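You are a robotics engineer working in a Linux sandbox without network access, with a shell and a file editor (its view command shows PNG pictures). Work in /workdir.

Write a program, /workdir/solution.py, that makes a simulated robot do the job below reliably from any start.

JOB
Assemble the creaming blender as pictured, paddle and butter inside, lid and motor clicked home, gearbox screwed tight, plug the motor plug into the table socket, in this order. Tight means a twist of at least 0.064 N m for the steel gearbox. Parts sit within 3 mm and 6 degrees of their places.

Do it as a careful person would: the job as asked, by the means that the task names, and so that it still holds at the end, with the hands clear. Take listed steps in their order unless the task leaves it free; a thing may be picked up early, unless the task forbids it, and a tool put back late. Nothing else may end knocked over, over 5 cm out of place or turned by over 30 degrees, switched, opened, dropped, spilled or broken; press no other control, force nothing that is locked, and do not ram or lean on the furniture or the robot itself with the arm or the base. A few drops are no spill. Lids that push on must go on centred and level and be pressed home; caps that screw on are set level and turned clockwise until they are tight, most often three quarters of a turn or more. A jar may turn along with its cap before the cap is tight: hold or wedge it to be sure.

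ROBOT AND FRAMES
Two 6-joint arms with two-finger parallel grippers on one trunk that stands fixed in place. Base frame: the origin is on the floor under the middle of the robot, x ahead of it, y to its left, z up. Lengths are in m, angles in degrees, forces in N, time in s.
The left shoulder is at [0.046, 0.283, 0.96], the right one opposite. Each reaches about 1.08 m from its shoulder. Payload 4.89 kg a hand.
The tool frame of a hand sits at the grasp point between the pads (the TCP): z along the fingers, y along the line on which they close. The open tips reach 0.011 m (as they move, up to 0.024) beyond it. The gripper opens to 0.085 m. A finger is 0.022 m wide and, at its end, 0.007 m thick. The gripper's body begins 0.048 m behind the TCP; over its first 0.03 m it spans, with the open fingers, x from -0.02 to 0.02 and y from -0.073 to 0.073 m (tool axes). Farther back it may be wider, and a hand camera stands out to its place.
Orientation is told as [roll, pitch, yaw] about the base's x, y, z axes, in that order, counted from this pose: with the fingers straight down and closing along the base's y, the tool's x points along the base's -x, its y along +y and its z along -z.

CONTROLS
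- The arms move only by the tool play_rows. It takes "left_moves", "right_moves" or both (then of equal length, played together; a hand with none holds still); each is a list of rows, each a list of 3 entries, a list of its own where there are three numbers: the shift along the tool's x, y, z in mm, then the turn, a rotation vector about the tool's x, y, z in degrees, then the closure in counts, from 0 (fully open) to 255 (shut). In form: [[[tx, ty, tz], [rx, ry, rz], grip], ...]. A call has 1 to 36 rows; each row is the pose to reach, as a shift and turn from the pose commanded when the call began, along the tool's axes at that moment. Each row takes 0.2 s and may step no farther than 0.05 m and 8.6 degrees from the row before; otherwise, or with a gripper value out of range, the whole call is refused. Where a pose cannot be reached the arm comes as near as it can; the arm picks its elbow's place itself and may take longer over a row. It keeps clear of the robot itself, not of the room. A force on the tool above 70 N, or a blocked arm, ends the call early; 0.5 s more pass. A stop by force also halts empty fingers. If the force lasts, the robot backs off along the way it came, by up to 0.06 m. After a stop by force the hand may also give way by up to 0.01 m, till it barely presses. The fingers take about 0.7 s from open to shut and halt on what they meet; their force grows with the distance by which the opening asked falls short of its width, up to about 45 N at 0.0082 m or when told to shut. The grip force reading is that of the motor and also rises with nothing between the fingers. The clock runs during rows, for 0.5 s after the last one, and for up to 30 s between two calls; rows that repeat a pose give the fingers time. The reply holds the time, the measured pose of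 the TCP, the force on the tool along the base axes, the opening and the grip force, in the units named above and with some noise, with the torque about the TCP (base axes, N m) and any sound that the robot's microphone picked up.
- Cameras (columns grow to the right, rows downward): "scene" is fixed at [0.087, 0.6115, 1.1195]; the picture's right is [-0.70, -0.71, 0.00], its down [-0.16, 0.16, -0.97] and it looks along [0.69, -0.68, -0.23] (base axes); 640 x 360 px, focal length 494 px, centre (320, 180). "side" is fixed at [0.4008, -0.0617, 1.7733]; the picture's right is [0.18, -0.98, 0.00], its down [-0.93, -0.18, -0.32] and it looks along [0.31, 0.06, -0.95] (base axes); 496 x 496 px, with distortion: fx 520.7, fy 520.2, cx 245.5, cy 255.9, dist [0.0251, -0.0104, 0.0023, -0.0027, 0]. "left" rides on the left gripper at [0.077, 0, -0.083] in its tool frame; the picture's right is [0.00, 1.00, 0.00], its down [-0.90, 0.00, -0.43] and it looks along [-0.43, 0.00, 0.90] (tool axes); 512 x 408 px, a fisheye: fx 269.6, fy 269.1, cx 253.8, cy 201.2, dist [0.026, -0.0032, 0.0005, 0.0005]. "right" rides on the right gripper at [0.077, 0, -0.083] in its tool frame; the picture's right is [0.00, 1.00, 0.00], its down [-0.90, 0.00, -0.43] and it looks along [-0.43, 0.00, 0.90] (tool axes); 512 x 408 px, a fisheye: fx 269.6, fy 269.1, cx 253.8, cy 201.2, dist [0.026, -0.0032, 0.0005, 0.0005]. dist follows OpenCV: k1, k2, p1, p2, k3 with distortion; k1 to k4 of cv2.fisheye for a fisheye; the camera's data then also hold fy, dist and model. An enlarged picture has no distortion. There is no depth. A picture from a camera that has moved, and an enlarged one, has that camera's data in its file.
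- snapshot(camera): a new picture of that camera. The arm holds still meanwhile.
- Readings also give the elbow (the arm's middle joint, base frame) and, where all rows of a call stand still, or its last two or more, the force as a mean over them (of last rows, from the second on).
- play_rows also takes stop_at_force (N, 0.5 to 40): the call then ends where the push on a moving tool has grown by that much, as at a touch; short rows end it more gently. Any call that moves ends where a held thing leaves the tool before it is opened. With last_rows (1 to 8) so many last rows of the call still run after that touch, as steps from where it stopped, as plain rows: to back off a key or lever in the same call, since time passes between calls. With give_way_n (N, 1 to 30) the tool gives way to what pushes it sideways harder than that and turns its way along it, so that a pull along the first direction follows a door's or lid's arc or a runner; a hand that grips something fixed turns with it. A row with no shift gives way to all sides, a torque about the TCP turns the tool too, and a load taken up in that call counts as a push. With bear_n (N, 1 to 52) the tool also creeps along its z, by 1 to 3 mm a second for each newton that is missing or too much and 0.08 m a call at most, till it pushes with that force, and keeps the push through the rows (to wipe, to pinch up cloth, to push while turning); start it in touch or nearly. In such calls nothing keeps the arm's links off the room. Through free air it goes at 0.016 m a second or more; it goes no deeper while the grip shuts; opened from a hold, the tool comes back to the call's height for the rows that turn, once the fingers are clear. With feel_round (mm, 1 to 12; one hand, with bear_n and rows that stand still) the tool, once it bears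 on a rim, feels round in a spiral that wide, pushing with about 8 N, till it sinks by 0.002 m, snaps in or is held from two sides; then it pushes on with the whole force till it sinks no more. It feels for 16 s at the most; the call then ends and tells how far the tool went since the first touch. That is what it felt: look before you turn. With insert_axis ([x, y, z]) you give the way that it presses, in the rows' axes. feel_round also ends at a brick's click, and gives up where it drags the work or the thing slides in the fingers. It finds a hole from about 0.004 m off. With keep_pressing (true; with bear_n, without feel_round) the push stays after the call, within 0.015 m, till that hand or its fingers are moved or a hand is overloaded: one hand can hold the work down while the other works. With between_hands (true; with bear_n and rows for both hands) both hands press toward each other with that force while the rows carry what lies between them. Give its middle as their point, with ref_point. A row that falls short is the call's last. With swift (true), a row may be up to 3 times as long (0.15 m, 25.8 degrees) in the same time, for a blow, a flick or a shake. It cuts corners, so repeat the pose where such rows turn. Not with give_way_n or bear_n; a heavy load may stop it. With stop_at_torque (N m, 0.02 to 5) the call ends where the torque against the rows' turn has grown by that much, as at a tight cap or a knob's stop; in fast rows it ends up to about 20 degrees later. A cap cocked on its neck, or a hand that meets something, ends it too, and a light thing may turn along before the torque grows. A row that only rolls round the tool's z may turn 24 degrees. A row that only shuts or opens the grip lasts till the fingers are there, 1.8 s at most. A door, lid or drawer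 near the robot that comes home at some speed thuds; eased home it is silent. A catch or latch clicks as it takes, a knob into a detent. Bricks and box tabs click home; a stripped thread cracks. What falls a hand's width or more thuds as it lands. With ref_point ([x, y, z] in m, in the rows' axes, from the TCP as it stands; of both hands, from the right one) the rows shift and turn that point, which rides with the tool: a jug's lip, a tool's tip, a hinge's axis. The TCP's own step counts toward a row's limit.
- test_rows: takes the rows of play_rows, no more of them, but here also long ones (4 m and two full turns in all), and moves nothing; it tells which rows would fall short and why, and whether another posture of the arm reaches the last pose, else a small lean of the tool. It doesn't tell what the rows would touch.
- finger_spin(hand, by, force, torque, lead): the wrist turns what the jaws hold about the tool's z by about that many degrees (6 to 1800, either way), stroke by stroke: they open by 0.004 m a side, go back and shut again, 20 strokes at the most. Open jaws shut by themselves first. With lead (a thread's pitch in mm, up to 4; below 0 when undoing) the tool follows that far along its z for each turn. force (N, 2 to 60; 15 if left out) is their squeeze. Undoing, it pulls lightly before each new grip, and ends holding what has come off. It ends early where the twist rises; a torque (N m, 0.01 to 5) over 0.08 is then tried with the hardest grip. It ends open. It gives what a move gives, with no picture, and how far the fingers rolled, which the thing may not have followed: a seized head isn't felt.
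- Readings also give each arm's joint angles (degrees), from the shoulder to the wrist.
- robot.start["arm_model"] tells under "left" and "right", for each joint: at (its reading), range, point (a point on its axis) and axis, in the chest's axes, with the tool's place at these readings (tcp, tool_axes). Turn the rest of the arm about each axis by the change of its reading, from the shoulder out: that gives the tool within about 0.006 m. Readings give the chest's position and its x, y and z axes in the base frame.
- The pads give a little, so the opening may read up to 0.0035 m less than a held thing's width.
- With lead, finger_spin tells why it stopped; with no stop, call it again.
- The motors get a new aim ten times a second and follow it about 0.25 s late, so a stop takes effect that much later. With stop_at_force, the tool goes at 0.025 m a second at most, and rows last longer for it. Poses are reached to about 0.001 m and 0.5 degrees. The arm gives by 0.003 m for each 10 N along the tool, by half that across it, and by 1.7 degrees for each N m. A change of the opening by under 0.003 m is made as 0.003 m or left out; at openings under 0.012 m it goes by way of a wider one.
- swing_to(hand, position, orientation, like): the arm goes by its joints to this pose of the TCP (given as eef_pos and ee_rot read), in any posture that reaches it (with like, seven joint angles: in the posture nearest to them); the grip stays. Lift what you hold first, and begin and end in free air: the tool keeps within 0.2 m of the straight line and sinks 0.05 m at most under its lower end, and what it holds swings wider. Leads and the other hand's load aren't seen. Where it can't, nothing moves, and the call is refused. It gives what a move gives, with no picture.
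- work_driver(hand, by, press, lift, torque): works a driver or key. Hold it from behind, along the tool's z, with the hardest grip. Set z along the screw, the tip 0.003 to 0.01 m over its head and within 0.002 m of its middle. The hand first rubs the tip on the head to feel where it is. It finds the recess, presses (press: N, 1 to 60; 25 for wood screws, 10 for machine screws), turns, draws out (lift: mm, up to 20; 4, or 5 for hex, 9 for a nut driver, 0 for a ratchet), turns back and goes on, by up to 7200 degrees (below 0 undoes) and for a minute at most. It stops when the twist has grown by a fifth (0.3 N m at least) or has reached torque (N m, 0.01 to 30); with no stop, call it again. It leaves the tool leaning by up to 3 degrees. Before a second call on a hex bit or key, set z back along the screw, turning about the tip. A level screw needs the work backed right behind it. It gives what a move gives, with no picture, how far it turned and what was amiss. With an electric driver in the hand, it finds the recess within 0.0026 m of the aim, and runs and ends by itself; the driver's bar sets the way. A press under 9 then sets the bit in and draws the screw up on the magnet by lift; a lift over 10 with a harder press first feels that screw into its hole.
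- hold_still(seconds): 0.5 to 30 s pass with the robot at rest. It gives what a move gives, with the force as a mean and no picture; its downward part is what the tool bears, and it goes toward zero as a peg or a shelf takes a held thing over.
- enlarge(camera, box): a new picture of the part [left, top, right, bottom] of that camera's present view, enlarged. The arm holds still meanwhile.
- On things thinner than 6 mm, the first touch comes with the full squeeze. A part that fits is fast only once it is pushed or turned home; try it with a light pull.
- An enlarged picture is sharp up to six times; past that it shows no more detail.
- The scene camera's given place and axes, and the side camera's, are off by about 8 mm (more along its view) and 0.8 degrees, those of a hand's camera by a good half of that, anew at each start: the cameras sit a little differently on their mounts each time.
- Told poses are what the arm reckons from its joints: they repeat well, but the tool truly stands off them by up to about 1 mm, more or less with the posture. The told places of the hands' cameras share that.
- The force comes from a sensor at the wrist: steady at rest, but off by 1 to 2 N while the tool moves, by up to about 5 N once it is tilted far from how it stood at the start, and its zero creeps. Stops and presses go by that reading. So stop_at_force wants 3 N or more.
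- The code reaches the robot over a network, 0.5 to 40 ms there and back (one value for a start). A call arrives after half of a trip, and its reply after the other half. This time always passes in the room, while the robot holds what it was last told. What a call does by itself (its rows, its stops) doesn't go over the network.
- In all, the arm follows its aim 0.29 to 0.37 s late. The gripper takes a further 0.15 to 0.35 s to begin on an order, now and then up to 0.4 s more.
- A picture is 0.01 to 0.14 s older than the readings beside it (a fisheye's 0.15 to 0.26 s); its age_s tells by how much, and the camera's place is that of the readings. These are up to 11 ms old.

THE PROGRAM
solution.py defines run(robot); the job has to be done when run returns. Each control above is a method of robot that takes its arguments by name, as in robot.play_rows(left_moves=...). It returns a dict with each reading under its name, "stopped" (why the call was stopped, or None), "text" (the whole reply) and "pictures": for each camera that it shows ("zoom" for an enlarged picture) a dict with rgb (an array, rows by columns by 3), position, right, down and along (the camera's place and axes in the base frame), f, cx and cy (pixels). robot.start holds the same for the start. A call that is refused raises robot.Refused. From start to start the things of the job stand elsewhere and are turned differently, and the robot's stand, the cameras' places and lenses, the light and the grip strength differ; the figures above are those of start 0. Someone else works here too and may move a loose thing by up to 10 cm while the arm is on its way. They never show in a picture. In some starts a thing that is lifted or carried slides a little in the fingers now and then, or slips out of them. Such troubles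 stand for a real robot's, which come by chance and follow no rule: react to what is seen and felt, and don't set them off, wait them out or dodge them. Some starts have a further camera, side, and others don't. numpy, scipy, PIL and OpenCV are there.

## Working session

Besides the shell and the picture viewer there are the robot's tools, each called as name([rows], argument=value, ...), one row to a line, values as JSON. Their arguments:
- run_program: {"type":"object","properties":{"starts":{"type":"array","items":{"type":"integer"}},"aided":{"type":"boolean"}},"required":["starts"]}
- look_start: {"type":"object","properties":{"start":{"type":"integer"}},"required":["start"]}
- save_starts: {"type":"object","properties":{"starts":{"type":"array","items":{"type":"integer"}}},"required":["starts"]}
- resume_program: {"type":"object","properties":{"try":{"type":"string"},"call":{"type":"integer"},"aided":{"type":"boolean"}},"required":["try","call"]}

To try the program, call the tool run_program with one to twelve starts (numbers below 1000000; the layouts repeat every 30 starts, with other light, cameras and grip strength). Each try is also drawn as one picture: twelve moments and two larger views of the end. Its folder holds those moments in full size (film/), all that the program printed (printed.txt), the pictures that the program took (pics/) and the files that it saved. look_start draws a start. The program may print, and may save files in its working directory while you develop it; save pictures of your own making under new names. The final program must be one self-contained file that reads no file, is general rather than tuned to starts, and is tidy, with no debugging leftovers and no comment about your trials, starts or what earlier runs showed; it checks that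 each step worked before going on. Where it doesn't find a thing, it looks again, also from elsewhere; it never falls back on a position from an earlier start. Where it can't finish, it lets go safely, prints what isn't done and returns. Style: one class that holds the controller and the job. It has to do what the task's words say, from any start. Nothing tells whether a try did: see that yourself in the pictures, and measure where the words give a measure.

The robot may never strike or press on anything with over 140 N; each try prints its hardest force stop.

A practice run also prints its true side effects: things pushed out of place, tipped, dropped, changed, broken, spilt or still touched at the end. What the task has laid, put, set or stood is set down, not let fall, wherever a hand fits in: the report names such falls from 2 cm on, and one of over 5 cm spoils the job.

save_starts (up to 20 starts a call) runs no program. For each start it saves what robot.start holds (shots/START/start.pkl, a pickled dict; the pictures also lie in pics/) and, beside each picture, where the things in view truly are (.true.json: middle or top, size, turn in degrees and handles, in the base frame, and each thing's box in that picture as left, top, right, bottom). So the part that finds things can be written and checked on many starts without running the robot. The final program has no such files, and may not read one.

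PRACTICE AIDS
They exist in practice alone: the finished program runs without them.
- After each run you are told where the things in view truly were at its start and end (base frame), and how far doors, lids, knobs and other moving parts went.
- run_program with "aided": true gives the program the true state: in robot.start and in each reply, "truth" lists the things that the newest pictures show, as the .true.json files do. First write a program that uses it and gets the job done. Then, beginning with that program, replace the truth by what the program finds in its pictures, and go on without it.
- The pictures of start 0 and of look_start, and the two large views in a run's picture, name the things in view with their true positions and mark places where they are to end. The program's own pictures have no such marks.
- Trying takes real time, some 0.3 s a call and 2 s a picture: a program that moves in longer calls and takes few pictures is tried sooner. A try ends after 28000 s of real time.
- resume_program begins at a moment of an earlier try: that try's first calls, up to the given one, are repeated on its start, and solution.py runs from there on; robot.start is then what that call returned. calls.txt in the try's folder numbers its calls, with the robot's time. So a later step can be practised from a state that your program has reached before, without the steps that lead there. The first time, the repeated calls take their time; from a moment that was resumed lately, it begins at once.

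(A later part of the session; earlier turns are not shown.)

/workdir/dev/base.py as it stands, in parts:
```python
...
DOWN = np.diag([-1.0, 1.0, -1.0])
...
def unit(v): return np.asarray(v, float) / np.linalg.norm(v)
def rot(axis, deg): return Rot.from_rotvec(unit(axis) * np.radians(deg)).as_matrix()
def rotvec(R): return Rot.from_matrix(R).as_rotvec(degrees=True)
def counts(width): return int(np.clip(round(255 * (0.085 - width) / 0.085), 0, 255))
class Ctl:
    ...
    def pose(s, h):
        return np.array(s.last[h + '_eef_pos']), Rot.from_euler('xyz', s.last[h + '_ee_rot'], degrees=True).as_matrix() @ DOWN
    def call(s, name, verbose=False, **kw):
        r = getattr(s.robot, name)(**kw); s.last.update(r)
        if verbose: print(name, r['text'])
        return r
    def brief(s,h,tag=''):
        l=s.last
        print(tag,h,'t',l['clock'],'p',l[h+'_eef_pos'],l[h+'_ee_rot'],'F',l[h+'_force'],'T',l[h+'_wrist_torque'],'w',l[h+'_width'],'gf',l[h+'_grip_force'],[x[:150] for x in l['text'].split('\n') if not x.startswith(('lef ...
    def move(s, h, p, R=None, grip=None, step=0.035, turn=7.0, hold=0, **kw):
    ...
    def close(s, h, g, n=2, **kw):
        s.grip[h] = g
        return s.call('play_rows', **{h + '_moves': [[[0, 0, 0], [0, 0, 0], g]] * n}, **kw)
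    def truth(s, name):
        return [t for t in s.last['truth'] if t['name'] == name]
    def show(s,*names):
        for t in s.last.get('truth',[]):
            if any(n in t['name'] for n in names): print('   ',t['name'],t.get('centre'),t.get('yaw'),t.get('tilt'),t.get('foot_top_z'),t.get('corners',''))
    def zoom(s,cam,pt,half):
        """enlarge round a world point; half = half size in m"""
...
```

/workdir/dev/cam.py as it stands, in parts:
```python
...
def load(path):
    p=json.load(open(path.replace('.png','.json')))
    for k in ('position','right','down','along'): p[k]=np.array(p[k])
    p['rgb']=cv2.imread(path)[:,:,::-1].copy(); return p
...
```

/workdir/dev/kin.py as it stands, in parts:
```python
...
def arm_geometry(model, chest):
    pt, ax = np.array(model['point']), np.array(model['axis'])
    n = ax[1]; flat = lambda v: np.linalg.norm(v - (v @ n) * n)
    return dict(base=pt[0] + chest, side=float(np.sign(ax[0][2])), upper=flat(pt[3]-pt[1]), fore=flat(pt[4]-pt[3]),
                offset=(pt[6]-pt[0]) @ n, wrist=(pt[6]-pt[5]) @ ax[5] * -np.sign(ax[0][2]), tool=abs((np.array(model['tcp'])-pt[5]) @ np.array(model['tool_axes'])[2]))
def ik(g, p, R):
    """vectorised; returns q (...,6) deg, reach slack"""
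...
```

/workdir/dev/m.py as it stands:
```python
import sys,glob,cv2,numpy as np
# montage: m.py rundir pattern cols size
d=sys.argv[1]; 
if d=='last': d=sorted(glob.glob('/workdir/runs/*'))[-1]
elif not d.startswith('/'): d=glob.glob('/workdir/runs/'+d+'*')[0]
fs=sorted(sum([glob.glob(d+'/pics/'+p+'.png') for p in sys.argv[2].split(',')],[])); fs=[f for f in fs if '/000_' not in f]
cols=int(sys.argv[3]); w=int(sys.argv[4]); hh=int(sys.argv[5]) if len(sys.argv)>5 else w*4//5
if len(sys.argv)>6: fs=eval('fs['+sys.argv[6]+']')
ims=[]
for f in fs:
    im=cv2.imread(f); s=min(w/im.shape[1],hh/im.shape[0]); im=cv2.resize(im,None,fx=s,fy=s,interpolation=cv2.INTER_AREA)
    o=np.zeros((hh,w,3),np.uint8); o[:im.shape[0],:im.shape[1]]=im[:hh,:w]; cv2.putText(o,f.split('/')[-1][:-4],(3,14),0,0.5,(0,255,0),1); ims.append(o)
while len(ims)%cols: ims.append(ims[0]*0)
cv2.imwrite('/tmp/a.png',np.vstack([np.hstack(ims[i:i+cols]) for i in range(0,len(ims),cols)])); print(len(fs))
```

resume_program(try="005_start0", call=48, aided=true)

```text
start 0: the program ran to its end; ended at 151 s after 42 calls; force stops 0; side effects: none; picture: runs/006_start0/film.png
truly, at the start (base frame, m): round creaming tub middle [0.766, 0.04, 0.782], turned -86.0 degrees; creaming paddle middle [0.78, 0.215, 0.786], turned -49.0 degrees; butter cube middle [0.664, 0.228, 0.757], turned -84.0 degrees; butter cube middle [0.665, 0.174, 0.757], turned -93.0 degrees; creaming tub lid middle [0.936, 0.209, 0.757], turned -83.0 degrees; steel gearbox middle [0.907, 0.041, 0.763], turned 100.0 degrees; blender motor middle [0.627, -0.147, 0.765], turned -62.0 degrees; motor plug middle [0.711, -0.225, 0.749], turned -82.0 degrees; table socket middle [0.846, -0.245, 0.784], turned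 -90.0 degrees; motor cord middle [0.742, -0.247, 0.751]; butter plate middle [0.664, 0.201, 0.744], turned -89.0 degrees; brownie middle [0.73, 0.38, 0.752], turned -96.0 degrees
truly, at the end (base frame, m): round creaming tub middle [0.766, 0.04, 0.782], turned -120.0 degrees; creaming paddle middle [0.766, 0.04, 0.792], turned -82.0 degrees; butter cube middle [0.797, 0.043, 0.759], turned -174.0 degrees; butter cube middle [0.735, 0.035, 0.759], turned -169.0 degrees; creaming tub lid middle [0.766, 0.04, 0.832], turned -110.0 degrees; steel gearbox middle [0.766, 0.04, 0.852], turned -109.0 degrees; blender motor middle [0.627, -0.147, 0.765], turned -62.0 degrees; motor plug middle [0.711, -0.225, 0.749], turned -82.0 degrees; table socket middle [0.846, -0.245, 0.784], turned -90.0 degrees; butter plate middle [0.664, 0.201, 0.744], turned -89.0 degrees; motor holder middle [0.91, -0.13, 0.75], turned -90.0 degrees; motor cord middle [0.742, -0.247, 0.751]; brownie middle [0.73, 0.38, 0.752], turned -96.0 degrees; creaming blender leaflet middle [1.154, -0.068, 0.873], turned -89.0 degrees
truly, parts that move: pink cake box right inner wall turns from 90 (shut) to 0 (open) degrees: 0 at the start, 0 to 0 on the way, 0 at the end; pink cake box right wall top turns from 90 (shut) to 0 (open) degrees: -0 at the start, -0 to -0 on the way, -0 at the end; pink cake box right outer wall turns from 90 (shut) to 0 (open) degrees: -0 at the start, -0 to -0 on the way, -0 at the end; pink cake box right back ear turns from 90 (shut) to 0 (open) degrees: 0 at the start, 0 to 0 on the way, 0 at the end; pink cake box right lid wing turns from 90 (shut) to 0 (open) degrees: 0 at the start, 0 to 0 on the way, 0 at the end; pink cake box right front ear turns from 90 (shut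) to 0 (open) degrees: -0 at the start, -0 to -0 on the way, -0 at the end
732] [-0.2, 0.4, -14.4] F [-0.9, 0.8, 0.3] T [-0.1, -0.12, 0.02] w 0.0643 gf 0.0 ['fingers rolled: 0.0', 'strokes: 2', 'stopped: the twist at the wrist rose to the torque asked for']
    round creaming tub [0.766, 0.04, 0.782] -105.0 0 [0.74, 0.825] 
    creaming tub lid [0.766, 0.04, 0.832] -95.0 0 [0.815, 0.849] 
    steel gearbox [0.766, 0.04, 0.852] -94.0 0 [0.829, 0.875] 
spin left t 149.6 p [0.7655, 0.04, 0.8735] [-0.2, 0.4, -28.4] F [-0.8, 0.4, 0.5] T [-0.05, -0.1, 0.01] w 0.0643 gf 0.0 ['fingers rolled: 1.0', 'strokes: 2', 'stopped: the twist at the wrist rose to the torque asked for']
    round creaming tub [0.766, 0.04, 0.782] -120.0 0 [0.74, 0.825] 
    creaming tub lid [0.766, 0.04, 0.832] -110.0 0 [0.815, 0.849] 
    steel gearbox [0.766, 0.04, 0.852] -109.0 0 [0.829, 0.875] 
    round creaming tub [0.766, 0.04, 0.782] -120.0 0 [0.74, 0.825] 
    creaming tub lid [0.766, 0.04, 0.832] -110.0 0 [0.815, 0.849] 
    steel gearbox [0.766, 0.04, 0.852] -109.0 0 [0.829, 0.875]
```

```bash
cd /workdir; d=$(ls -d runs/* | tail -1); echo $d; cut -c1-400 $d/printed.txt | grep -v '^$'; python3 dev/m.py last '*zoom' 3 480 270
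```

```text
runs/006_start0
at lid left t 63.5 p [0.936, 0.2078, 0.7804] [0.0, 0.6, -0.2] F [-0.7, 0.9, 0.7] T [-0.11, -0.09, 0.03] w 0.0605 gf 0.0 []
grip left t 65.2 p [0.9361, 0.2078, 0.7807] [0.0, 0.6, -0.2] F [-1.4, 0.6, 2.3] T [-0.08, -0.07, 0.01] w 0.0416 gf 44.6 []
lift left t 67.3 p [0.9347, 0.2094, 0.9194] [0.0, 0.0, 0.3] F [-0.2, 0.5, -0.9] T [-0.06, -0.03, 0.02] w 0.0413 gf 44.5 []
    creaming tub lid [0.934, 0.209, 0.896] -79.0 1 [0.878, 0.913] 
    pink cake box right lid wing [0.876, 0.557, 0.741] None None None 
    creaming tub lid [0.766, 0.04, 0.876] -76.0 1 [0.858, 0.894] 
touch left t 72.9 p [0.7661, 0.0402, 0.8575] [0.1, 0.0, -0.1] F [0.0, 0.9, 2.1] T [-0.1, 0.03, 0.02] w 0.0406 gf 44.7 ["stopped in row 13 (left hand): the force on the tool changed by as much as was asked; the commanded pose now lies on the row's line, as far along as t"]
    round creaming tub [0.766, 0.04, 0.782] -86.0 0 [0.74, 0.825] 
    creaming tub lid [0.766, 0.04, 0.833] -76.0 0 [0.816, 0.851] 
press 8 left t 74.9 p [0.7662, 0.0401, 0.8573] [0.1, 0.1, -0.2] F [-0.4, 1.2, 6.8] T [-0.11, 0.11, 0.02] w 0.0406 gf 45.4 []
press 15 left t 76.8 p [0.7665, 0.0399, 0.8572] [0.1, 0.0, -0.2] F [-1.4, 1.6, 13.8] T [-0.07, 0.14, 0.01] w 0.0406 gf 44.7 []
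press 22 left t 78.7 p [0.7665, 0.0404, 0.8562] [0.1, -0.2, -0.2] F [-3.2, 4.4, 21.3] T [-0.01, 0.16, -0.03] w 0.0406 gf 44.9 ['heard: snap']
press 30 left t 80.6 p [0.7666, 0.0402, 0.8561] [0.1, -0.5, -0.2] F [-6.1, 5.5, 30.3] T [0.04, 0.1, -0.03] w 0.0406 gf 45.0 []
press 40 left t 82.5 p [0.7669, 0.0402, 0.852] [0.1, -0.8, -0.4] F [-6.2, 4.5, 38.0] T [0.05, 0.0, -0.1] w 0.0403 gf 44.5 []
    round creaming tub [0.766, 0.04, 0.782] -86.0 0 [0.74, 0.825] 
    creaming tub lid [0.766, 0.04, 0.832] -76.0 0 [0.815, 0.849] 
 left t 84.9 p [0.7669, 0.0402, 0.852] [0.1, -0.8, -0.4] F [-0.8, 0.1, 0.5] T [-0.02, -0.11, 0.01] w 0.0595 gf 0.0 []
    round creaming tub [0.766, 0.04, 0.782] -86.0 0 [0.74, 0.825] 
    creaming tub lid [0.766, 0.04, 0.832] -76.0 0 [0.815, 0.849] 
at gear left t 89.9 p [0.907, 0.0414, 0.7775] [0.2, -12.2, 0.1] F [-0.8, 0.5, 1.2] T [-0.07, -0.07, 0.0] w 0.0851 gf 0.2 []
grip left t 91.6 p [0.907, 0.0414, 0.7776] [0.1, -12.2, 0.2] F [-1.0, 0.6, 1.3] T [-0.05, -0.05, 0.0] w 0.0518 gf 41.3 []
lift left t 93.4 p [0.9078, 0.0411, 0.93] [-0.3, -12.1, -0.3] F [-0.3, 0.3, -0.8] T [-0.02, -0.04, 0.0] w 0.0518 gf 40.5 []
    steel gearbox [0.907, 0.041, 0.916] 100.0 0 [0.892, 0.939] 
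    steel gearbox [0.765, 0.039, 0.896] 101.0 0 [0.873, 0.919] 
touch left t 98.5 p [0.7669, 0.0402, 0.8699] [0.2, -12.2, 0.1] F [-0.3, 0.4, 1.9] T [-0.05, -0.1, -0.02] w 0.0518 gf 40.6 ["stopped in row 13 (left hand): the force on the tool changed by as much as was asked; the commanded pose now lies on the row's line, as far along as t"]
    round creaming tub [0.766, 0.04, 0.782] -86.0 0 [0.74, 0.825] 
    creaming tub lid [0.766, 0.04, 0.832] -76.0 0 [0.815, 0.849] 
    steel gearbox [0.766, 0.04, 0.855] 101.0 0 [0.832, 0.878] 
    round creaming tub [0.766, 0.04, 0.782] -86.0 0 [0.74, 0.825] 
    creaming tub lid [0.766, 0.04, 0.832] -76.0 0 [0.815, 0.849] 
    steel gearbox [0.766, 0.04, 0.855] 101.0 0 [0.832, 0.878] 
spin left t 122.3 p [0.7657, 0.0402, 0.8731] [-0.2, 0.5, -0.6] F [-0.7, 0.5, 0.1] T [-0.06, -0.09, 0.02] w 0.0643 gf 0.0 ['fingers rolled: 180.0', 'strokes: 3']
    round creaming tub [0.766, 0.04, 0.782] -98.0 0 [0.74, 0.825] 
    creaming tub lid [0.766, 0.04, 0.832] -88.0 0 [0.815, 0.849] 
    steel gearbox [0.766, 0.04, 0.853] -79.0 0 [0.83, 0.876] 
spin left t 136.3 p [0.7655, 0.0401, 0.8732] [-0.2, 0.4, -14.4] F [-0.9, 0.8, 0.3] T [-0.1, -0.12, 0.02] w 0.0643 gf 0.0 ['fingers rolled: 0.0', 'strokes: 2', 'stopped: the twist at the wrist rose to the torque asked for']
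    round creaming tub [0.766, 0.04, 0.782] -105.0 0 [0.74, 0.825] 
    creaming tub lid [0.766, 0.04, 0.832] -95.0 0 [0.815, 0.849] 
    steel gearbox [0.766, 0.04, 0.852] -94.0 0 [0.829, 0.875] 
spin left t 149.6 p [0.7655, 0.04, 0.8735] [-0.2, 0.4, -28.4] F [-0.8, 0.4, 0.5] T [-0.05, -0.1, 0.01] w 0.0643 gf 0.0 ['fingers rolled: 1.0', 'strokes: 2', 'stopped: the twist at the wrist rose to the torque asked for']
    round creaming tub [0.766, 0.04, 0.782] -120.0 0 [0.74, 0.825] 
    creaming tub lid [0.766, 0.04, 0.832] -110.0 0 [0.815, 0.849] 
    steel gearbox [0.766, 0.04, 0.852] -109.0 0 [0.829, 0.875] 
    round creaming tub [0.766, 0.04, 0.782] -120.0 0 [0.74, 0.825] 
    creaming tub lid [0.766, 0.04, 0.832] -110.0 0 [0.815, 0.849] 
    steel gearbox [0.766, 0.04, 0.852] -109.0 0 [0.829, 0.875] 
9
```

View /tmp/a.png

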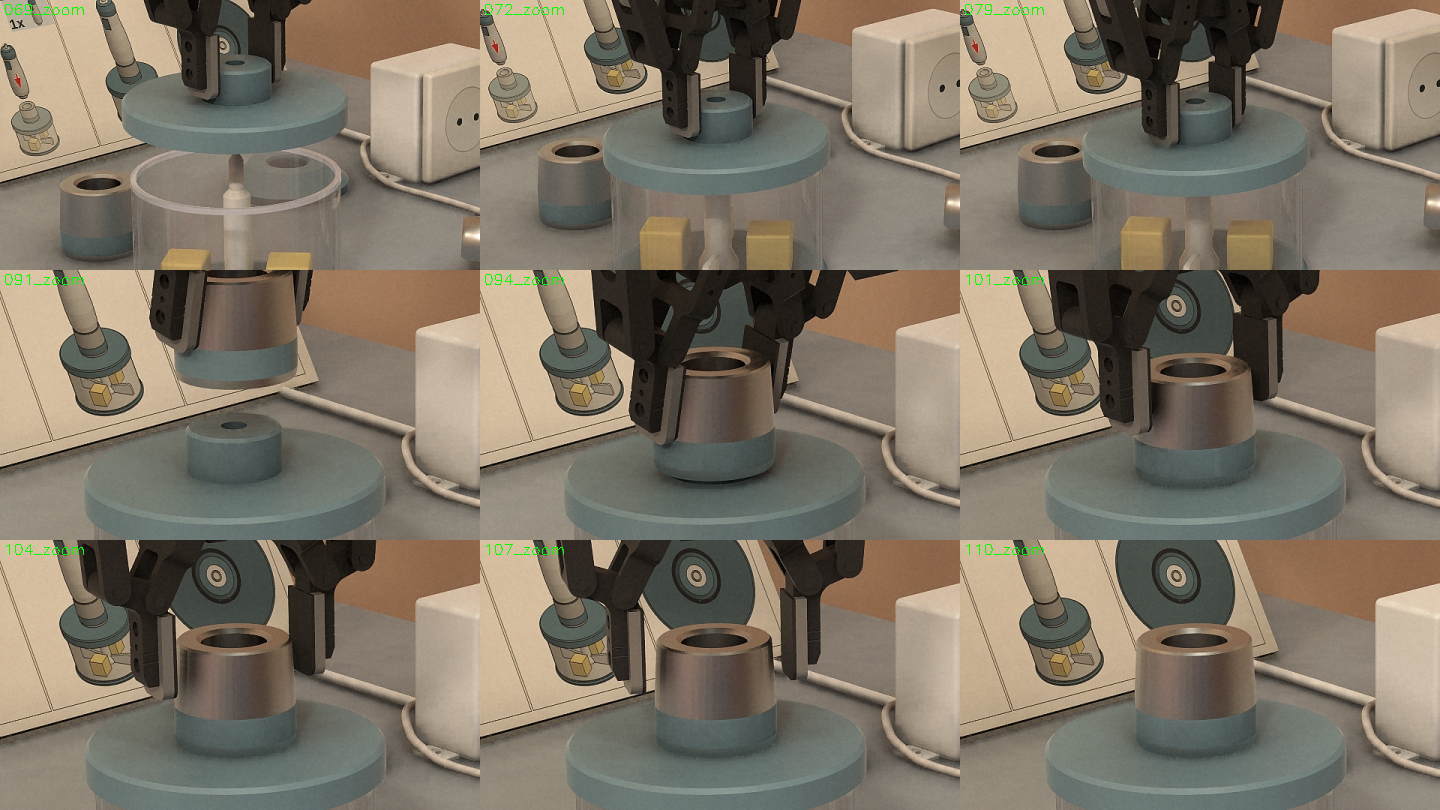

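```bash
cd /workdir; tail -22 runs/006_start0/calls.txt | tr '\n' ';'; cat > dev/e4.py <<'E'
def run(robot):
    c=Ctl(robot); c.cams=pickle.load(open('/workdir/shots/0/start.pkl','rb'))['pictures']; h='left'
    c.call('hold_still',seconds=0.5)
    tub=np.array([0.766,0.040,0.78])
    c.move(h,[tub[0],tub[1],0.93],rot(Z,75)@DOWN,grip=0)
    c.move(h,[tub[0],tub[1],0.93],rot(Z,150)@DOWN,grip=0)
    c.move(h,[tub[0],tub[1],0.874],hold=1)
    c.close(h,counts(0.046)); c.brief(h)
    def rep(tag):
        c.zoom('scene',[tub[0],tub[1],0.86],0.06)
        l=c.last; g=c.truth('steel gearbox')[0]; t=c.truth('creaming tub lid')[0]
        print(tag,l[h+'_ee_rot'][2],l[h+'_eef_pos'][2],'F',l[h+'_force'],'T',l[h+'_wrist_torque'][2],'gear',g['yaw'],g['foot_top_z'],'lid',t['yaw'],'rel',(g['yaw']-t['yaw'])%360,[x for x in l['text'].split('\n') if x.startswith(('heard','stop'))])
    rep('start')
    def turn(a,**kw):
        n=int(np.ceil(abs(a)/5)); rows=[[[0,0,0],[0,0,a*min(k,n)/n],c.grip[h]] for k in range(1,n+3)]
        c.call('play_rows',left_moves=rows,**kw)
    for a in [30,30,30,30,15,10,10,10,10,10,10]:
        turn(a,bear_n=3); rep('b3')
    for a in [10,10]:
        turn(a,bear_n=10); rep('b10')
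    for a in [10,10,10]:
        turn(a,bear_n=25); rep('b25')
    for a in [10,10,10]:
        turn(a,bear_n=45); rep('b45')
    c.close(h,0); rep('open')
    print('\n'*1500)
E
cat dev/base.py dev/e4.py > solution.py
```

```text
69 88.0 s play_rows;70 89.9 s play_rows;71 91.6 s play_rows;72 93.4 s play_rows;73 93.4 s snapshot;74 95.3 s play_rows;75 95.3 s enlarge;76 98.5 s play_rows;77 98.6 s enlarge;78 100.3 s play_rows;79 101.4 s play_rows;80 101.4 s snapshot;81 102.8 s play_rows;82 122.3 s finger_spin;83 122.4 s enlarge;84 136.3 s finger_spin;85 136.3 s enlarge;86 149.6 s finger_spin;87 149.7 s enlarge;88 151.4 s play_rows;89 151.4 s snapshot;90 151.5 s enlarge;
```

resume_program(try="006_start0", call=80, aided=true)

```text
start 0: the program ran to its end; ended at 149 s after 46 calls; force stops 0; side effects: none; picture: runs/007_start0/film.png
truly, at the start (base frame, m): round creaming tub middle [0.766, 0.04, 0.782], turned -86.0 degrees; creaming paddle middle [0.78, 0.215, 0.786], turned -49.0 degrees; butter cube middle [0.664, 0.228, 0.757], turned -84.0 degrees; butter cube middle [0.665, 0.174, 0.757], turned -93.0 degrees; creaming tub lid middle [0.936, 0.209, 0.757], turned -83.0 degrees; steel gearbox middle [0.907, 0.041, 0.763], turned 100.0 degrees; blender motor middle [0.627, -0.147, 0.765], turned -62.0 degrees; motor plug middle [0.711, -0.225, 0.749], turned -82.0 degrees; table socket middle [0.846, -0.245, 0.784], turned -90.0 degrees; motor cord middle [0.742, -0.247, 0.751]; butter plate middle [0.664, 0.201, 0.744], turned -89.0 degrees; brownie middle [0.73, 0.38, 0.752], turned -96.0 degrees
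truly, at the end (base frame, m): round creaming tub middle [0.766, 0.04, 0.782], turned -111.0 degrees; creaming paddle middle [0.766, 0.041, 0.792], turned -74.0 degrees; butter cube middle [0.796, 0.049, 0.759], turned -165.0 degrees; butter cube middle [0.736, 0.031, 0.759], turned -160.0 degrees; creaming tub lid middle [0.766, 0.04, 0.832], turned -126.0 degrees; steel gearbox middle [0.766, 0.04, 0.852], turned -121.0 degrees; blender motor middle [0.627, -0.147, 0.765], turned -62.0 degrees; motor plug middle [0.711, -0.225, 0.749], turned -82.0 degrees; table socket middle [0.846, -0.245, 0.784], turned -90.0 degrees; butter plate middle [0.664, 0.201, 0.744], turned -89.0 degrees; motor holder middle [0.91, -0.13, 0.75], turned -90.0 degrees; motor cord middle [0.742, -0.247, 0.751]; brownie middle [0.73, 0.38, 0.752], turned -96.0 degrees; creaming blender leaflet middle [1.154, -0.068, 0.873], turned -89.0 degrees
truly, parts that move: pink cake box right inner wall turns from 90 (shut) to 0 (open) degrees: 0 at the start, 0 to 0 on the way, 0 at the end; pink cake box right lid wing turns from 90 (shut) to 0 (open) degrees: 0 at the start, 0 to 0 on the way, 0 at the end; pink cake box right wall top turns from 90 (shut) to 0 (open) degrees: -0 at the start, -0 to -0 on the way, -0 at the end
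0.7, 4.0] T 0.24 gear -83.0 [0.829, 0.875] lid -87.0 rel 4.0 []
b3 -44.6 0.8709 F [-0.5, 0.9, 3.4] T 0.24 gear -93.0 [0.829, 0.875] lid -97.0 rel 4.0 []
b10 -54.5 0.8708 F [-0.4, -0.2, 10.2] T 0.27 gear -103.0 [0.829, 0.875] lid -107.0 rel 4.0 []
b10 -64.4 0.87 F [-0.1, -0.1, 10.3] T 0.22 gear -105.0 [0.829, 0.875] lid -109.0 rel 4.0 []
b25 -74.4 0.8694 F [-3.0, 0.7, 25.0] T 0.27 gear -107.0 [0.829, 0.875] lid -112.0 rel 5.0 []
b25 -84.3 0.8692 F [-2.2, -2.7, 24.3] T 0.27 gear -111.0 [0.829, 0.875] lid -116.0 rel 5.0 []
b25 -95.1 0.8612 F [-1.2, -1.0, 11.6] T -0.14 gear -111.0 [0.829, 0.875] lid -117.0 rel 6.0 []
b45 -104.4 0.8496 F [-7.9, 4.7, 34.3] T 0.23 gear -115.0 [0.829, 0.875] lid -119.0 rel 4.0 []
b45 -114.6 0.8493 F [-10.6, 0.1, 46.1] T 0.25 gear -118.0 [0.829, 0.875] lid -123.0 rel 5.0 []
b45 -124.6 0.8493 F [-12.6, -1.9, 44.0] T 0.3 gear -121.0 [0.829, 0.875] lid -126.0 rel 5.0 []
open -124.7 0.8495 F [-0.4, 0.9, 0.5] T 0.01 gear -121.0 [0.829, 0.875] lid -126.0 rel 5.0 []
```

```bash
cd /workdir; d=$(ls -d runs/* | tail -1); echo $d; cut -c1-300 $d/printed.txt | grep -v '^$'
```

```text
runs/007_start0
 left t 112.7 p [0.7658, 0.0402, 0.8738] [0.0, -0.1, 150.0] F [-0.3, 0.3, 0.0] T [0.16, -0.18, 0.03] w 0.0525 gf 26.8 []
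start 150.0 0.8738 F [-0.3, 0.3, 0.0] T 0.03 gear 102.0 [0.832, 0.878] lid -84.0 rel 186.0 []
b3 120.3 0.8733 F [-1.4, 0.4, 2.6] T 0.0 gear 72.0 [0.832, 0.878] lid -84.0 rel 156.0 []
b3 90.2 0.873 F [-1.1, 1.6, 3.2] T 0.02 gear 42.0 [0.831, 0.877] lid -84.0 rel 126.0 []
b3 60.2 0.8725 F [-0.1, 0.4, 0.8] T 0.01 gear 12.0 [0.831, 0.877] lid -84.0 rel 96.0 []
b3 30.1 0.8717 F [-0.8, 0.7, 3.4] T 0.03 gear -18.0 [0.83, 0.876] lid -84.0 rel 66.0 []
b3 15.2 0.8714 F [-0.3, 0.9, 3.1] T 0.03 gear -33.0 [0.83, 0.876] lid -84.0 rel 51.0 []
b3 5.3 0.8713 F [-0.3, 0.9, 3.4] T 0.03 gear -43.0 [0.83, 0.876] lid -84.0 rel 41.0 []
b3 -4.8 0.8713 F [-0.6, 0.7, 3.2] T 0.04 gear -53.0 [0.83, 0.876] lid -84.0 rel 31.0 []
b3 -14.6 0.8711 F [-0.4, 0.7, 3.4] T 0.08 gear -63.0 [0.83, 0.876] lid -84.0 rel 21.0 []
b3 -24.6 0.871 F [-0.5, 1.2, 2.8] T 0.13 gear -73.0 [0.829, 0.875] lid -84.0 rel 11.0 []
b3 -34.4 0.8709 F [-1.0, 0.7, 4.0] T 0.24 gear -83.0 [0.829, 0.875] lid -87.0 rel 4.0 []
b3 -44.6 0.8709 F [-0.5, 0.9, 3.4] T 0.24 gear -93.0 [0.829, 0.875] lid -97.0 rel 4.0 []
b10 -54.5 0.8708 F [-0.4, -0.2, 10.2] T 0.27 gear -103.0 [0.829, 0.875] lid -107.0 rel 4.0 []
b10 -64.4 0.87 F [-0.1, -0.1, 10.3] T 0.22 gear -105.0 [0.829, 0.875] lid -109.0 rel 4.0 []
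b25 -74.4 0.8694 F [-3.0, 0.7, 25.0] T 0.27 gear -107.0 [0.829, 0.875] lid -112.0 rel 5.0 []
b25 -84.3 0.8692 F [-2.2, -2.7, 24.3] T 0.27 gear -111.0 [0.829, 0.875] lid -116.0 rel 5.0 []
b25 -95.1 0.8612 F [-1.2, -1.0, 11.6] T -0.14 gear -111.0 [0.829, 0.875] lid -117.0 rel 6.0 []
b45 -104.4 0.8496 F [-7.9, 4.7, 34.3] T 0.23 gear -115.0 [0.829, 0.875] lid -119.0 rel 4.0 []
b45 -114.6 0.8493 F [-10.6, 0.1, 46.1] T 0.25 gear -118.0 [0.829, 0.875] lid -123.0 rel 5.0 []
b45 -124.6 0.8493 F [-12.6, -1.9, 44.0] T 0.3 gear -121.0 [0.829, 0.875] lid -126.0 rel 5.0 []
open -124.7 0.8495 F [-0.4, 0.9, 0.5] T 0.01 gear -121.0 [0.829, 0.875] lid -126.0 rel 5.0 []
```

```bash
cd /workdir; cat >> dev/kin.py <<'E'
def fk(g,q):
    q=np.radians(q); c=lambda v:v[...,None]; Z=np.array([0,0,1.])
    phi=g['side']*q[...,0]; u=np.stack([np.cos(phi),np.sin(phi),0*phi],-1); n=np.cross(Z,u)
    along=lambda a:c(np.sin(a))*u+c(np.cos(a))*Z
    elbow=g['base']+g['upper']*along(q[...,1]); P=elbow+g['fore']*along(q[...,1]+q[...,2])
    e=along(np.pi/2+q[...,1]+q[...,2]-q[...,3]); W=P+g['offset']*n+g['wrist']*e
    z=c(np.sin(q[...,4]))*np.cross(n,e)+g['side']*c(np.cos(q[...,4]))*n
    a=g['side']*q[...,5]; x=-e*c(np.cos(a))+np.cross(z,-e)*c(np.sin(a))
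    return W+g['tool']*z,np.stack([x,np.cross(z,x),z],-1)
E
cat >> dev/base.py <<'E'
    def geo(s):
        st=pickle.load(open('/workdir/shots/0/start.pkl','rb'))
        s.G={h:arm_geometry(st['arm_model'][h],np.array([0,0,0.96])) for h in('left','right')}
    def follow(s,h,P,Rs,**kw):
        for i in range(0,len(P),34):
            p0,R0=s.pose(h)
            rows=[[(R0.T@(p-p0)*1000).tolist(),rotvec(R0.T@R).tolist(),s.grip[h]] for p,R in zip(P[i:i+34],Rs[i:i+34])]
            r=s.call('play_rows',**{h+'_moves':rows},**kw)
            if r['stopped']: s.brief(h,'STOP'); break
    def transit(s,h,p,R,grip=None):
        if grip is not None: s.grip[h]=grip
        g=s.G[h]; p0,R0=s.pose(h); q0=ik(g,p0,R0)[0]; q1,sl=ik(g,p,R); print('transit',h,np.round(q1),round(sl,3))
        t=np.linspace(0,1,200); P,Rs=fk(g,q0+(q1-q0)*t[:,None]); P[:,2]=np.maximum(P[:,2],min(p0[2],p[2]))
        cost=np.maximum(np.linalg.norm(np.diff(P,axis=0),axis=1)/0.03,np.linalg.norm(rotvec(np.transpose(Rs[:-1],(0,2,1))@Rs[1:]),axis=1)/6.5); cum=np.r_[0,np.cumsum(cost)]
        n=int(np.ceil(cum[-1]))+1; idx=np.minimum(np.searchsorted(cum,np.linspace(0,cum[-1],n+1)[1:]),199)
        s.follow(h,P[idx],Rs[idx])
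def frame(x,z):
    z=unit(z); x=unit(x-(x@z)*z); return np.stack([x,np.cross(z,x),z],1)
E
cat > dev/e5.py <<'E'
def run(robot):
    c=Ctl(robot); c.geo(); c.cams=pickle.load(open('/workdir/shots/0/start.pkl','rb'))['pictures']; h='right'
    c.call('hold_still',seconds=0.5)
    tub=np.array([0.766,0.040,0.78]); m=np.array([0.627,-0.147,0.765]); a=rot(Z,28)@X
    c.transit('left',[0.66,0.24,1.0],rot(Z,-55)@rot(Y,-35)@DOWN)
    al=np.radians(35); R=frame(a,-Z*np.cos(al)+a*np.sin(al)); z=R[:,2]
    g=m-z*0.008
    c.transit(h,g-z*0.12+Z*0.05,R,0); c.call('snapshot',camera=h); c.move(h,g-z*0.07,R); c.move(h,g,R,hold=1); c.brief(h)
    c.close(h,counts(0.035)); c.brief(h,'grip'); c.call('snapshot',camera=h); c.zoom('scene',m,0.12)
    c.move(h,g+Z*0.1,R,step=0.02); c.brief(h,'lift'); c.zoom('scene',m+Z*0.1,0.12); c.show('motor')
    c.move(h,g+Z*0.25,R,step=0.02); c.brief(h,'lift'); c.call('snapshot',camera='scene'); c.show('motor')
    d=rot(Z,25)@X; R2=frame(-Z,d*np.cos(al)-Z*np.sin(al))
    tgt=np.array([tub[0],tub[1],0.875+0.094+0.02])
    c.transit(h,tgt-R2[:,2]*0.008+Z*0.02,R2); c.brief(h,'over'); c.call('snapshot',camera='scene'); c.call('snapshot',camera=h);c.call('snapshot',camera='left');  c.show('motor')
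    mc=np.array(c.truth('blender motor')[0]['centre']); p=c.pose(h)[0]
    c.move(h,p+tgt-mc,R2,hold=1); c.zoom('scene',[tub[0],tub[1],0.9],0.05); c.call('snapshot',camera=h); c.show('blender motor')
    p=c.pose(h)[0]; c.move(h,p-Z*0.05,step=0.004,stop_at_force=4); c.brief(h,'touch'); c.zoom('scene',[tub[0],tub[1],0.9],0.05); c.show('blender motor')
    for f in (5,5,5,5,5):
        p=c.pose(h)[0]; c.move(h,p-Z*0.02,step=0.002,stop_at_force=f); c.brief(h,'push')
    c.zoom('scene',[tub[0],tub[1],0.9],0.05); c.show('blender motor','gear')
    c.close(h,0); p,R=c.pose(h); c.move(h,p-R[:,2]*0.1); c.call('snapshot',camera='scene'); c.call('snapshot',camera='side'); c.show('motor','gear')
    print('\n'*1500)
E
cat dev/kin.py dev/base.py dev/e5.py > solution.py
```

```text
(no output)
```

resume_program(try="006_start0", call=90, aided=true)

```text
start 0: the program ran to its end; ended at 191 s after 32 calls; force stops 0; side effects: none; picture: runs/008_start0/film.png
truly, at the start (base frame, m): round creaming tub middle [0.766, 0.04, 0.782], turned -86.0 degrees; creaming paddle middle [0.78, 0.215, 0.786], turned -49.0 degrees; butter cube middle [0.664, 0.228, 0.757], turned -84.0 degrees; butter cube middle [0.665, 0.174, 0.757], turned -93.0 degrees; creaming tub lid middle [0.936, 0.209, 0.757], turned -83.0 degrees; steel gearbox middle [0.907, 0.041, 0.763], turned 100.0 degrees; blender motor middle [0.627, -0.147, 0.765], turned -62.0 degrees; motor plug middle [0.711, -0.225, 0.749], turned -82.0 degrees; table socket middle [0.846, -0.245, 0.784], turned -90.0 degrees; motor cord middle [0.742, -0.247, 0.751]; butter plate middle [0.664, 0.201, 0.744], turned -89.0 degrees; brownie middle [0.73, 0.38, 0.752], turned -96.0 degrees
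truly, at the end (base frame, m): round creaming tub middle [0.765, 0.041, 0.782], turned -119.0 degrees; creaming paddle middle [0.765, 0.042, 0.792], turned -82.0 degrees; butter cube middle [0.797, 0.045, 0.759], turned -173.0 degrees; butter cube middle [0.735, 0.037, 0.759], turned -168.0 degrees; creaming tub lid middle [0.765, 0.041, 0.832], turned -116.0 degrees; steel gearbox middle [0.765, 0.041, 0.852], turned -109.0 degrees; blender motor middle [0.765, 0.041, 0.955], turned -167.0 degrees; motor plug middle [0.721, -0.222, 0.749], turned -27.0 degrees; table socket middle [0.846, -0.245, 0.784], turned -90.0 degrees; butter plate middle [0.664, 0.201, 0.744], turned -89.0 degrees; motor cord middle [0.817, -0.131, 0.836]; brownie middle [0.73, 0.38, 0.752], turned -96.0 degrees; pink cake box right inner wall middle [0.733, 0.474, 0.741], turned to 0.0 degrees (shut 90.0, open 0.0); pink cake box right wall top middle [0.733, 0.505, 0.741], turned to -0.0 degrees (shut 90.0, open 0.0); motor holder middle [0.91, -0.13, 0.75], turned -90.0 degrees; pink cake box right outer wall middle [0.733, 0.537, 0.741], turned to -0.0 degrees (shut 90.0, open 0.0)
truly, parts that move: pink cake box right inner wall turns from 90 (shut) to 0 (open) degrees: 0 at the start, 0 to 0 on the way, 0 at the end; pink cake box right wall top turns from 90 (shut) to 0 (open) degrees: -0 at the start, -0 to -0 on the way, -0 at the end; pink cake box right outer wall turns from 90 (shut) to 0 (open) degrees: -0 at the start, -0 to -0 on the way, -0 at the end; pink cake box right front ear turns from 90 (shut) to 0 (open) degrees: -0 at the start, -0 to -0 on the way, -0 at the end; pink cake box right back ear turns from 90 (shut) to 0 (open) degrees: 0 at the start, 0 to 0 on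 the way, 0 at the end
] T [-0.47, 0.2, -0.09] w 0.0509 gf 44.9 ["stopped in row 4 (right hand): the force on the tool changed by as much as was asked; the commanded pose now lies on the row's line, as far along as t"]
push right t 188.1 p [0.76, 0.0381, 0.967] [-1.2, -55.1, 26.2] F [2.7, 1.1, 0.0] T [-0.45, 0.08, -0.09] w 0.0509 gf 44.9 ["stopped in row 4 (right hand): the force on the tool changed by as much as was asked; the commanded pose now lies on the row's line, as far along as t"]
    steel gearbox [0.765, 0.041, 0.852] -109.0 0 [0.829, 0.875] 
    blender motor [0.766, 0.04, 0.955] -166.0 1 [0.86, 1.049] 
    steel gearbox [0.765, 0.041, 0.852] -109.0 0 [0.829, 0.875] 
    blender motor [0.765, 0.041, 0.955] -167.0 0 [0.861, 1.049] 
    motor plug [0.721, -0.222, 0.749] -27.0 90 [0.74, 0.758] 
    motor cord [0.817, -0.131, 0.836] None None None [[0.752, 0.062, 0.985], [0.707, -0.297, 0.744], [0.892, -0.297, 0.759], [0.791, 0.054, 0.942]]
    motor holder [0.91, -0.13, 0.75] -90.0 0 [0.74, 0.76]
```

```bash
cd /workdir; d=$(ls -d runs/* | tail -1); echo $d; cut -c1-220 $d/printed.txt | grep -v '^$'; python3 dev/m.py last '*' 4 480 330
```

```text
runs/008_start0
transit left [ -8.  11. 111. 140.  59. -58.] 0.356
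transit right [  6.  10. 133. 176.  77. 162.] 0.489
 right t 164.8 p [0.6224, -0.1494, 0.7716] [-0.1, 35.2, -152.2] F [2.4, 1.4, 1.6] T [-0.25, 0.39, 0.02] w 0.0851 gf 0.4 []
grip right t 166.7 p [0.6222, -0.1494, 0.7718] [0.0, 35.1, -152.2] F [1.7, 3.0, 1.4] T [-0.15, 0.22, 0.03] w 0.0512 gf 44.9 []
lift right t 168.5 p [0.6236, -0.1491, 0.8708] [0.0, 34.9, -152.2] F [1.9, 1.3, -3.9] T [-0.25, 0.31, -0.01] w 0.0512 gf 44.4 []
    blender motor [0.631, -0.145, 0.864] -72.0 92 [0.829, 0.9] 
    motor plug [0.711, -0.225, 0.749] -82.0 90 [0.74, 0.758] 
    motor cord [0.741, -0.236, 0.784] None None None [[0.532, -0.192, 0.875], [0.531, -0.195, 0.87], [0.878, -0.313, 0.744], [0.898, -0.199, 0.76]]
    motor holder [0.91, -0.13, 0.75] -90.0 0 [0.74, 0.76] 
lift right t 170.9 p [0.6237, -0.1489, 1.0216] [0.0, 34.8, -151.7] F [2.1, 1.6, -3.3] T [-0.32, 0.39, -0.01] w 0.0512 gf 44.3 []
    blender motor [0.631, -0.145, 1.015] -71.0 92 [0.98, 1.051] 
    motor plug [0.717, -0.222, 0.749] -46.0 90 [0.74, 0.758] 
    motor cord [0.753, -0.228, 0.854] None None None [[0.533, -0.193, 1.026], [0.531, -0.195, 1.021], [0.89, -0.3, 0.751], [0.899, -0.2, 0.793]]
    motor holder [0.91, -0.13, 0.75] -90.0 0 [0.74, 0.76] 
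transit right [ 24.  36.  90. 181.  89.  -1.] 0.237
over right t 177.4 p [0.7602, 0.0368, 1.014] [0.6, -55.2, 24.3] F [2.1, 2.6, -2.5] T [-0.39, 0.42, -0.14] w 0.0509 gf 44.7 []
    blender motor [0.766, 0.039, 1.002] -167.0 2 [0.906, 1.097] 
    motor plug [0.721, -0.222, 0.749] -27.0 90 [0.74, 0.758] 
    motor cord [0.816, -0.134, 0.865] None None None [[0.753, 0.059, 1.033], [0.707, -0.297, 0.744], [0.892, -0.298, 0.759], [0.791, 0.053, 0.988]]
    motor holder [0.91, -0.13, 0.75] -90.0 0 [0.74, 0.76] 
    blender motor [0.765, 0.04, 0.989] -166.0 2 [0.894, 1.084] 
touch right t 181.6 p [0.7601, 0.0381, 0.967] [-1.3, -55.1, 26.3] F [2.7, 1.9, -0.4] T [-0.38, 0.36, -0.05] w 0.0509 gf 44.2 ["stopped in row 12 (right hand): the force on the tool changed by as much as was asked; the co
    blender motor [0.766, 0.04, 0.955] -166.0 1 [0.861, 1.05] 
push right t 183.0 p [0.7602, 0.0377, 0.967] [-1.0, -55.1, 26.0] F [2.9, 2.9, 0.9] T [-0.45, 0.2, -0.18] w 0.0509 gf 45.1 ["stopped in row 4 (right hand): the force on the tool changed by as much as was asked; the comman
push right t 184.3 p [0.7598, 0.038, 0.9669] [-1.5, -55.2, 26.4] F [2.6, 2.0, 0.3] T [-0.42, 0.28, -0.1] w 0.0509 gf 44.6 ["stopped in row 4 (right hand): the force on the tool changed by as much as was asked; the comman
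push right t 185.6 p [0.7597, 0.0381, 0.967] [-1.5, -55.2, 26.4] F [2.4, 2.2, -0.1] T [-0.44, 0.22, -0.13] w 0.0509 gf 44.6 ["stopped in row 3 (right hand): the force on the tool changed by as much as was asked; the comm
push right t 186.8 p [0.7601, 0.0379, 0.967] [-1.2, -55.1, 26.1] F [3.0, 1.4, 0.2] T [-0.47, 0.2, -0.09] w 0.0509 gf 44.9 ["stopped in row 4 (right hand): the force on the tool changed by as much as was asked; the comman
push right t 188.1 p [0.76, 0.0381, 0.967] [-1.2, -55.1, 26.2] F [2.7, 1.1, 0.0] T [-0.45, 0.08, -0.09] w 0.0509 gf 44.9 ["stopped in row 4 (right hand): the force on the tool changed by as much as was asked; the command
    steel gearbox [0.765, 0.041, 0.852] -109.0 0 [0.829, 0.875] 
    blender motor [0.766, 0.04, 0.955] -166.0 1 [0.86, 1.049] 
    steel gearbox [0.765, 0.041, 0.852] -109.0 0 [0.829, 0.875] 
    blender motor [0.765, 0.041, 0.955] -167.0 0 [0.861, 1.049] 
    motor plug [0.721, -0.222, 0.749] -27.0 90 [0.74, 0.758] 
    motor cord [0.817, -0.131, 0.836] None None None [[0.752, 0.062, 0.985], [0.707, -0.297, 0.744], [0.892, -0.297, 0.759], [0.791, 0.054, 0.942]]
    motor holder [0.91, -0.13, 0.75] -90.0 0 [0.74, 0.76] 
15
```

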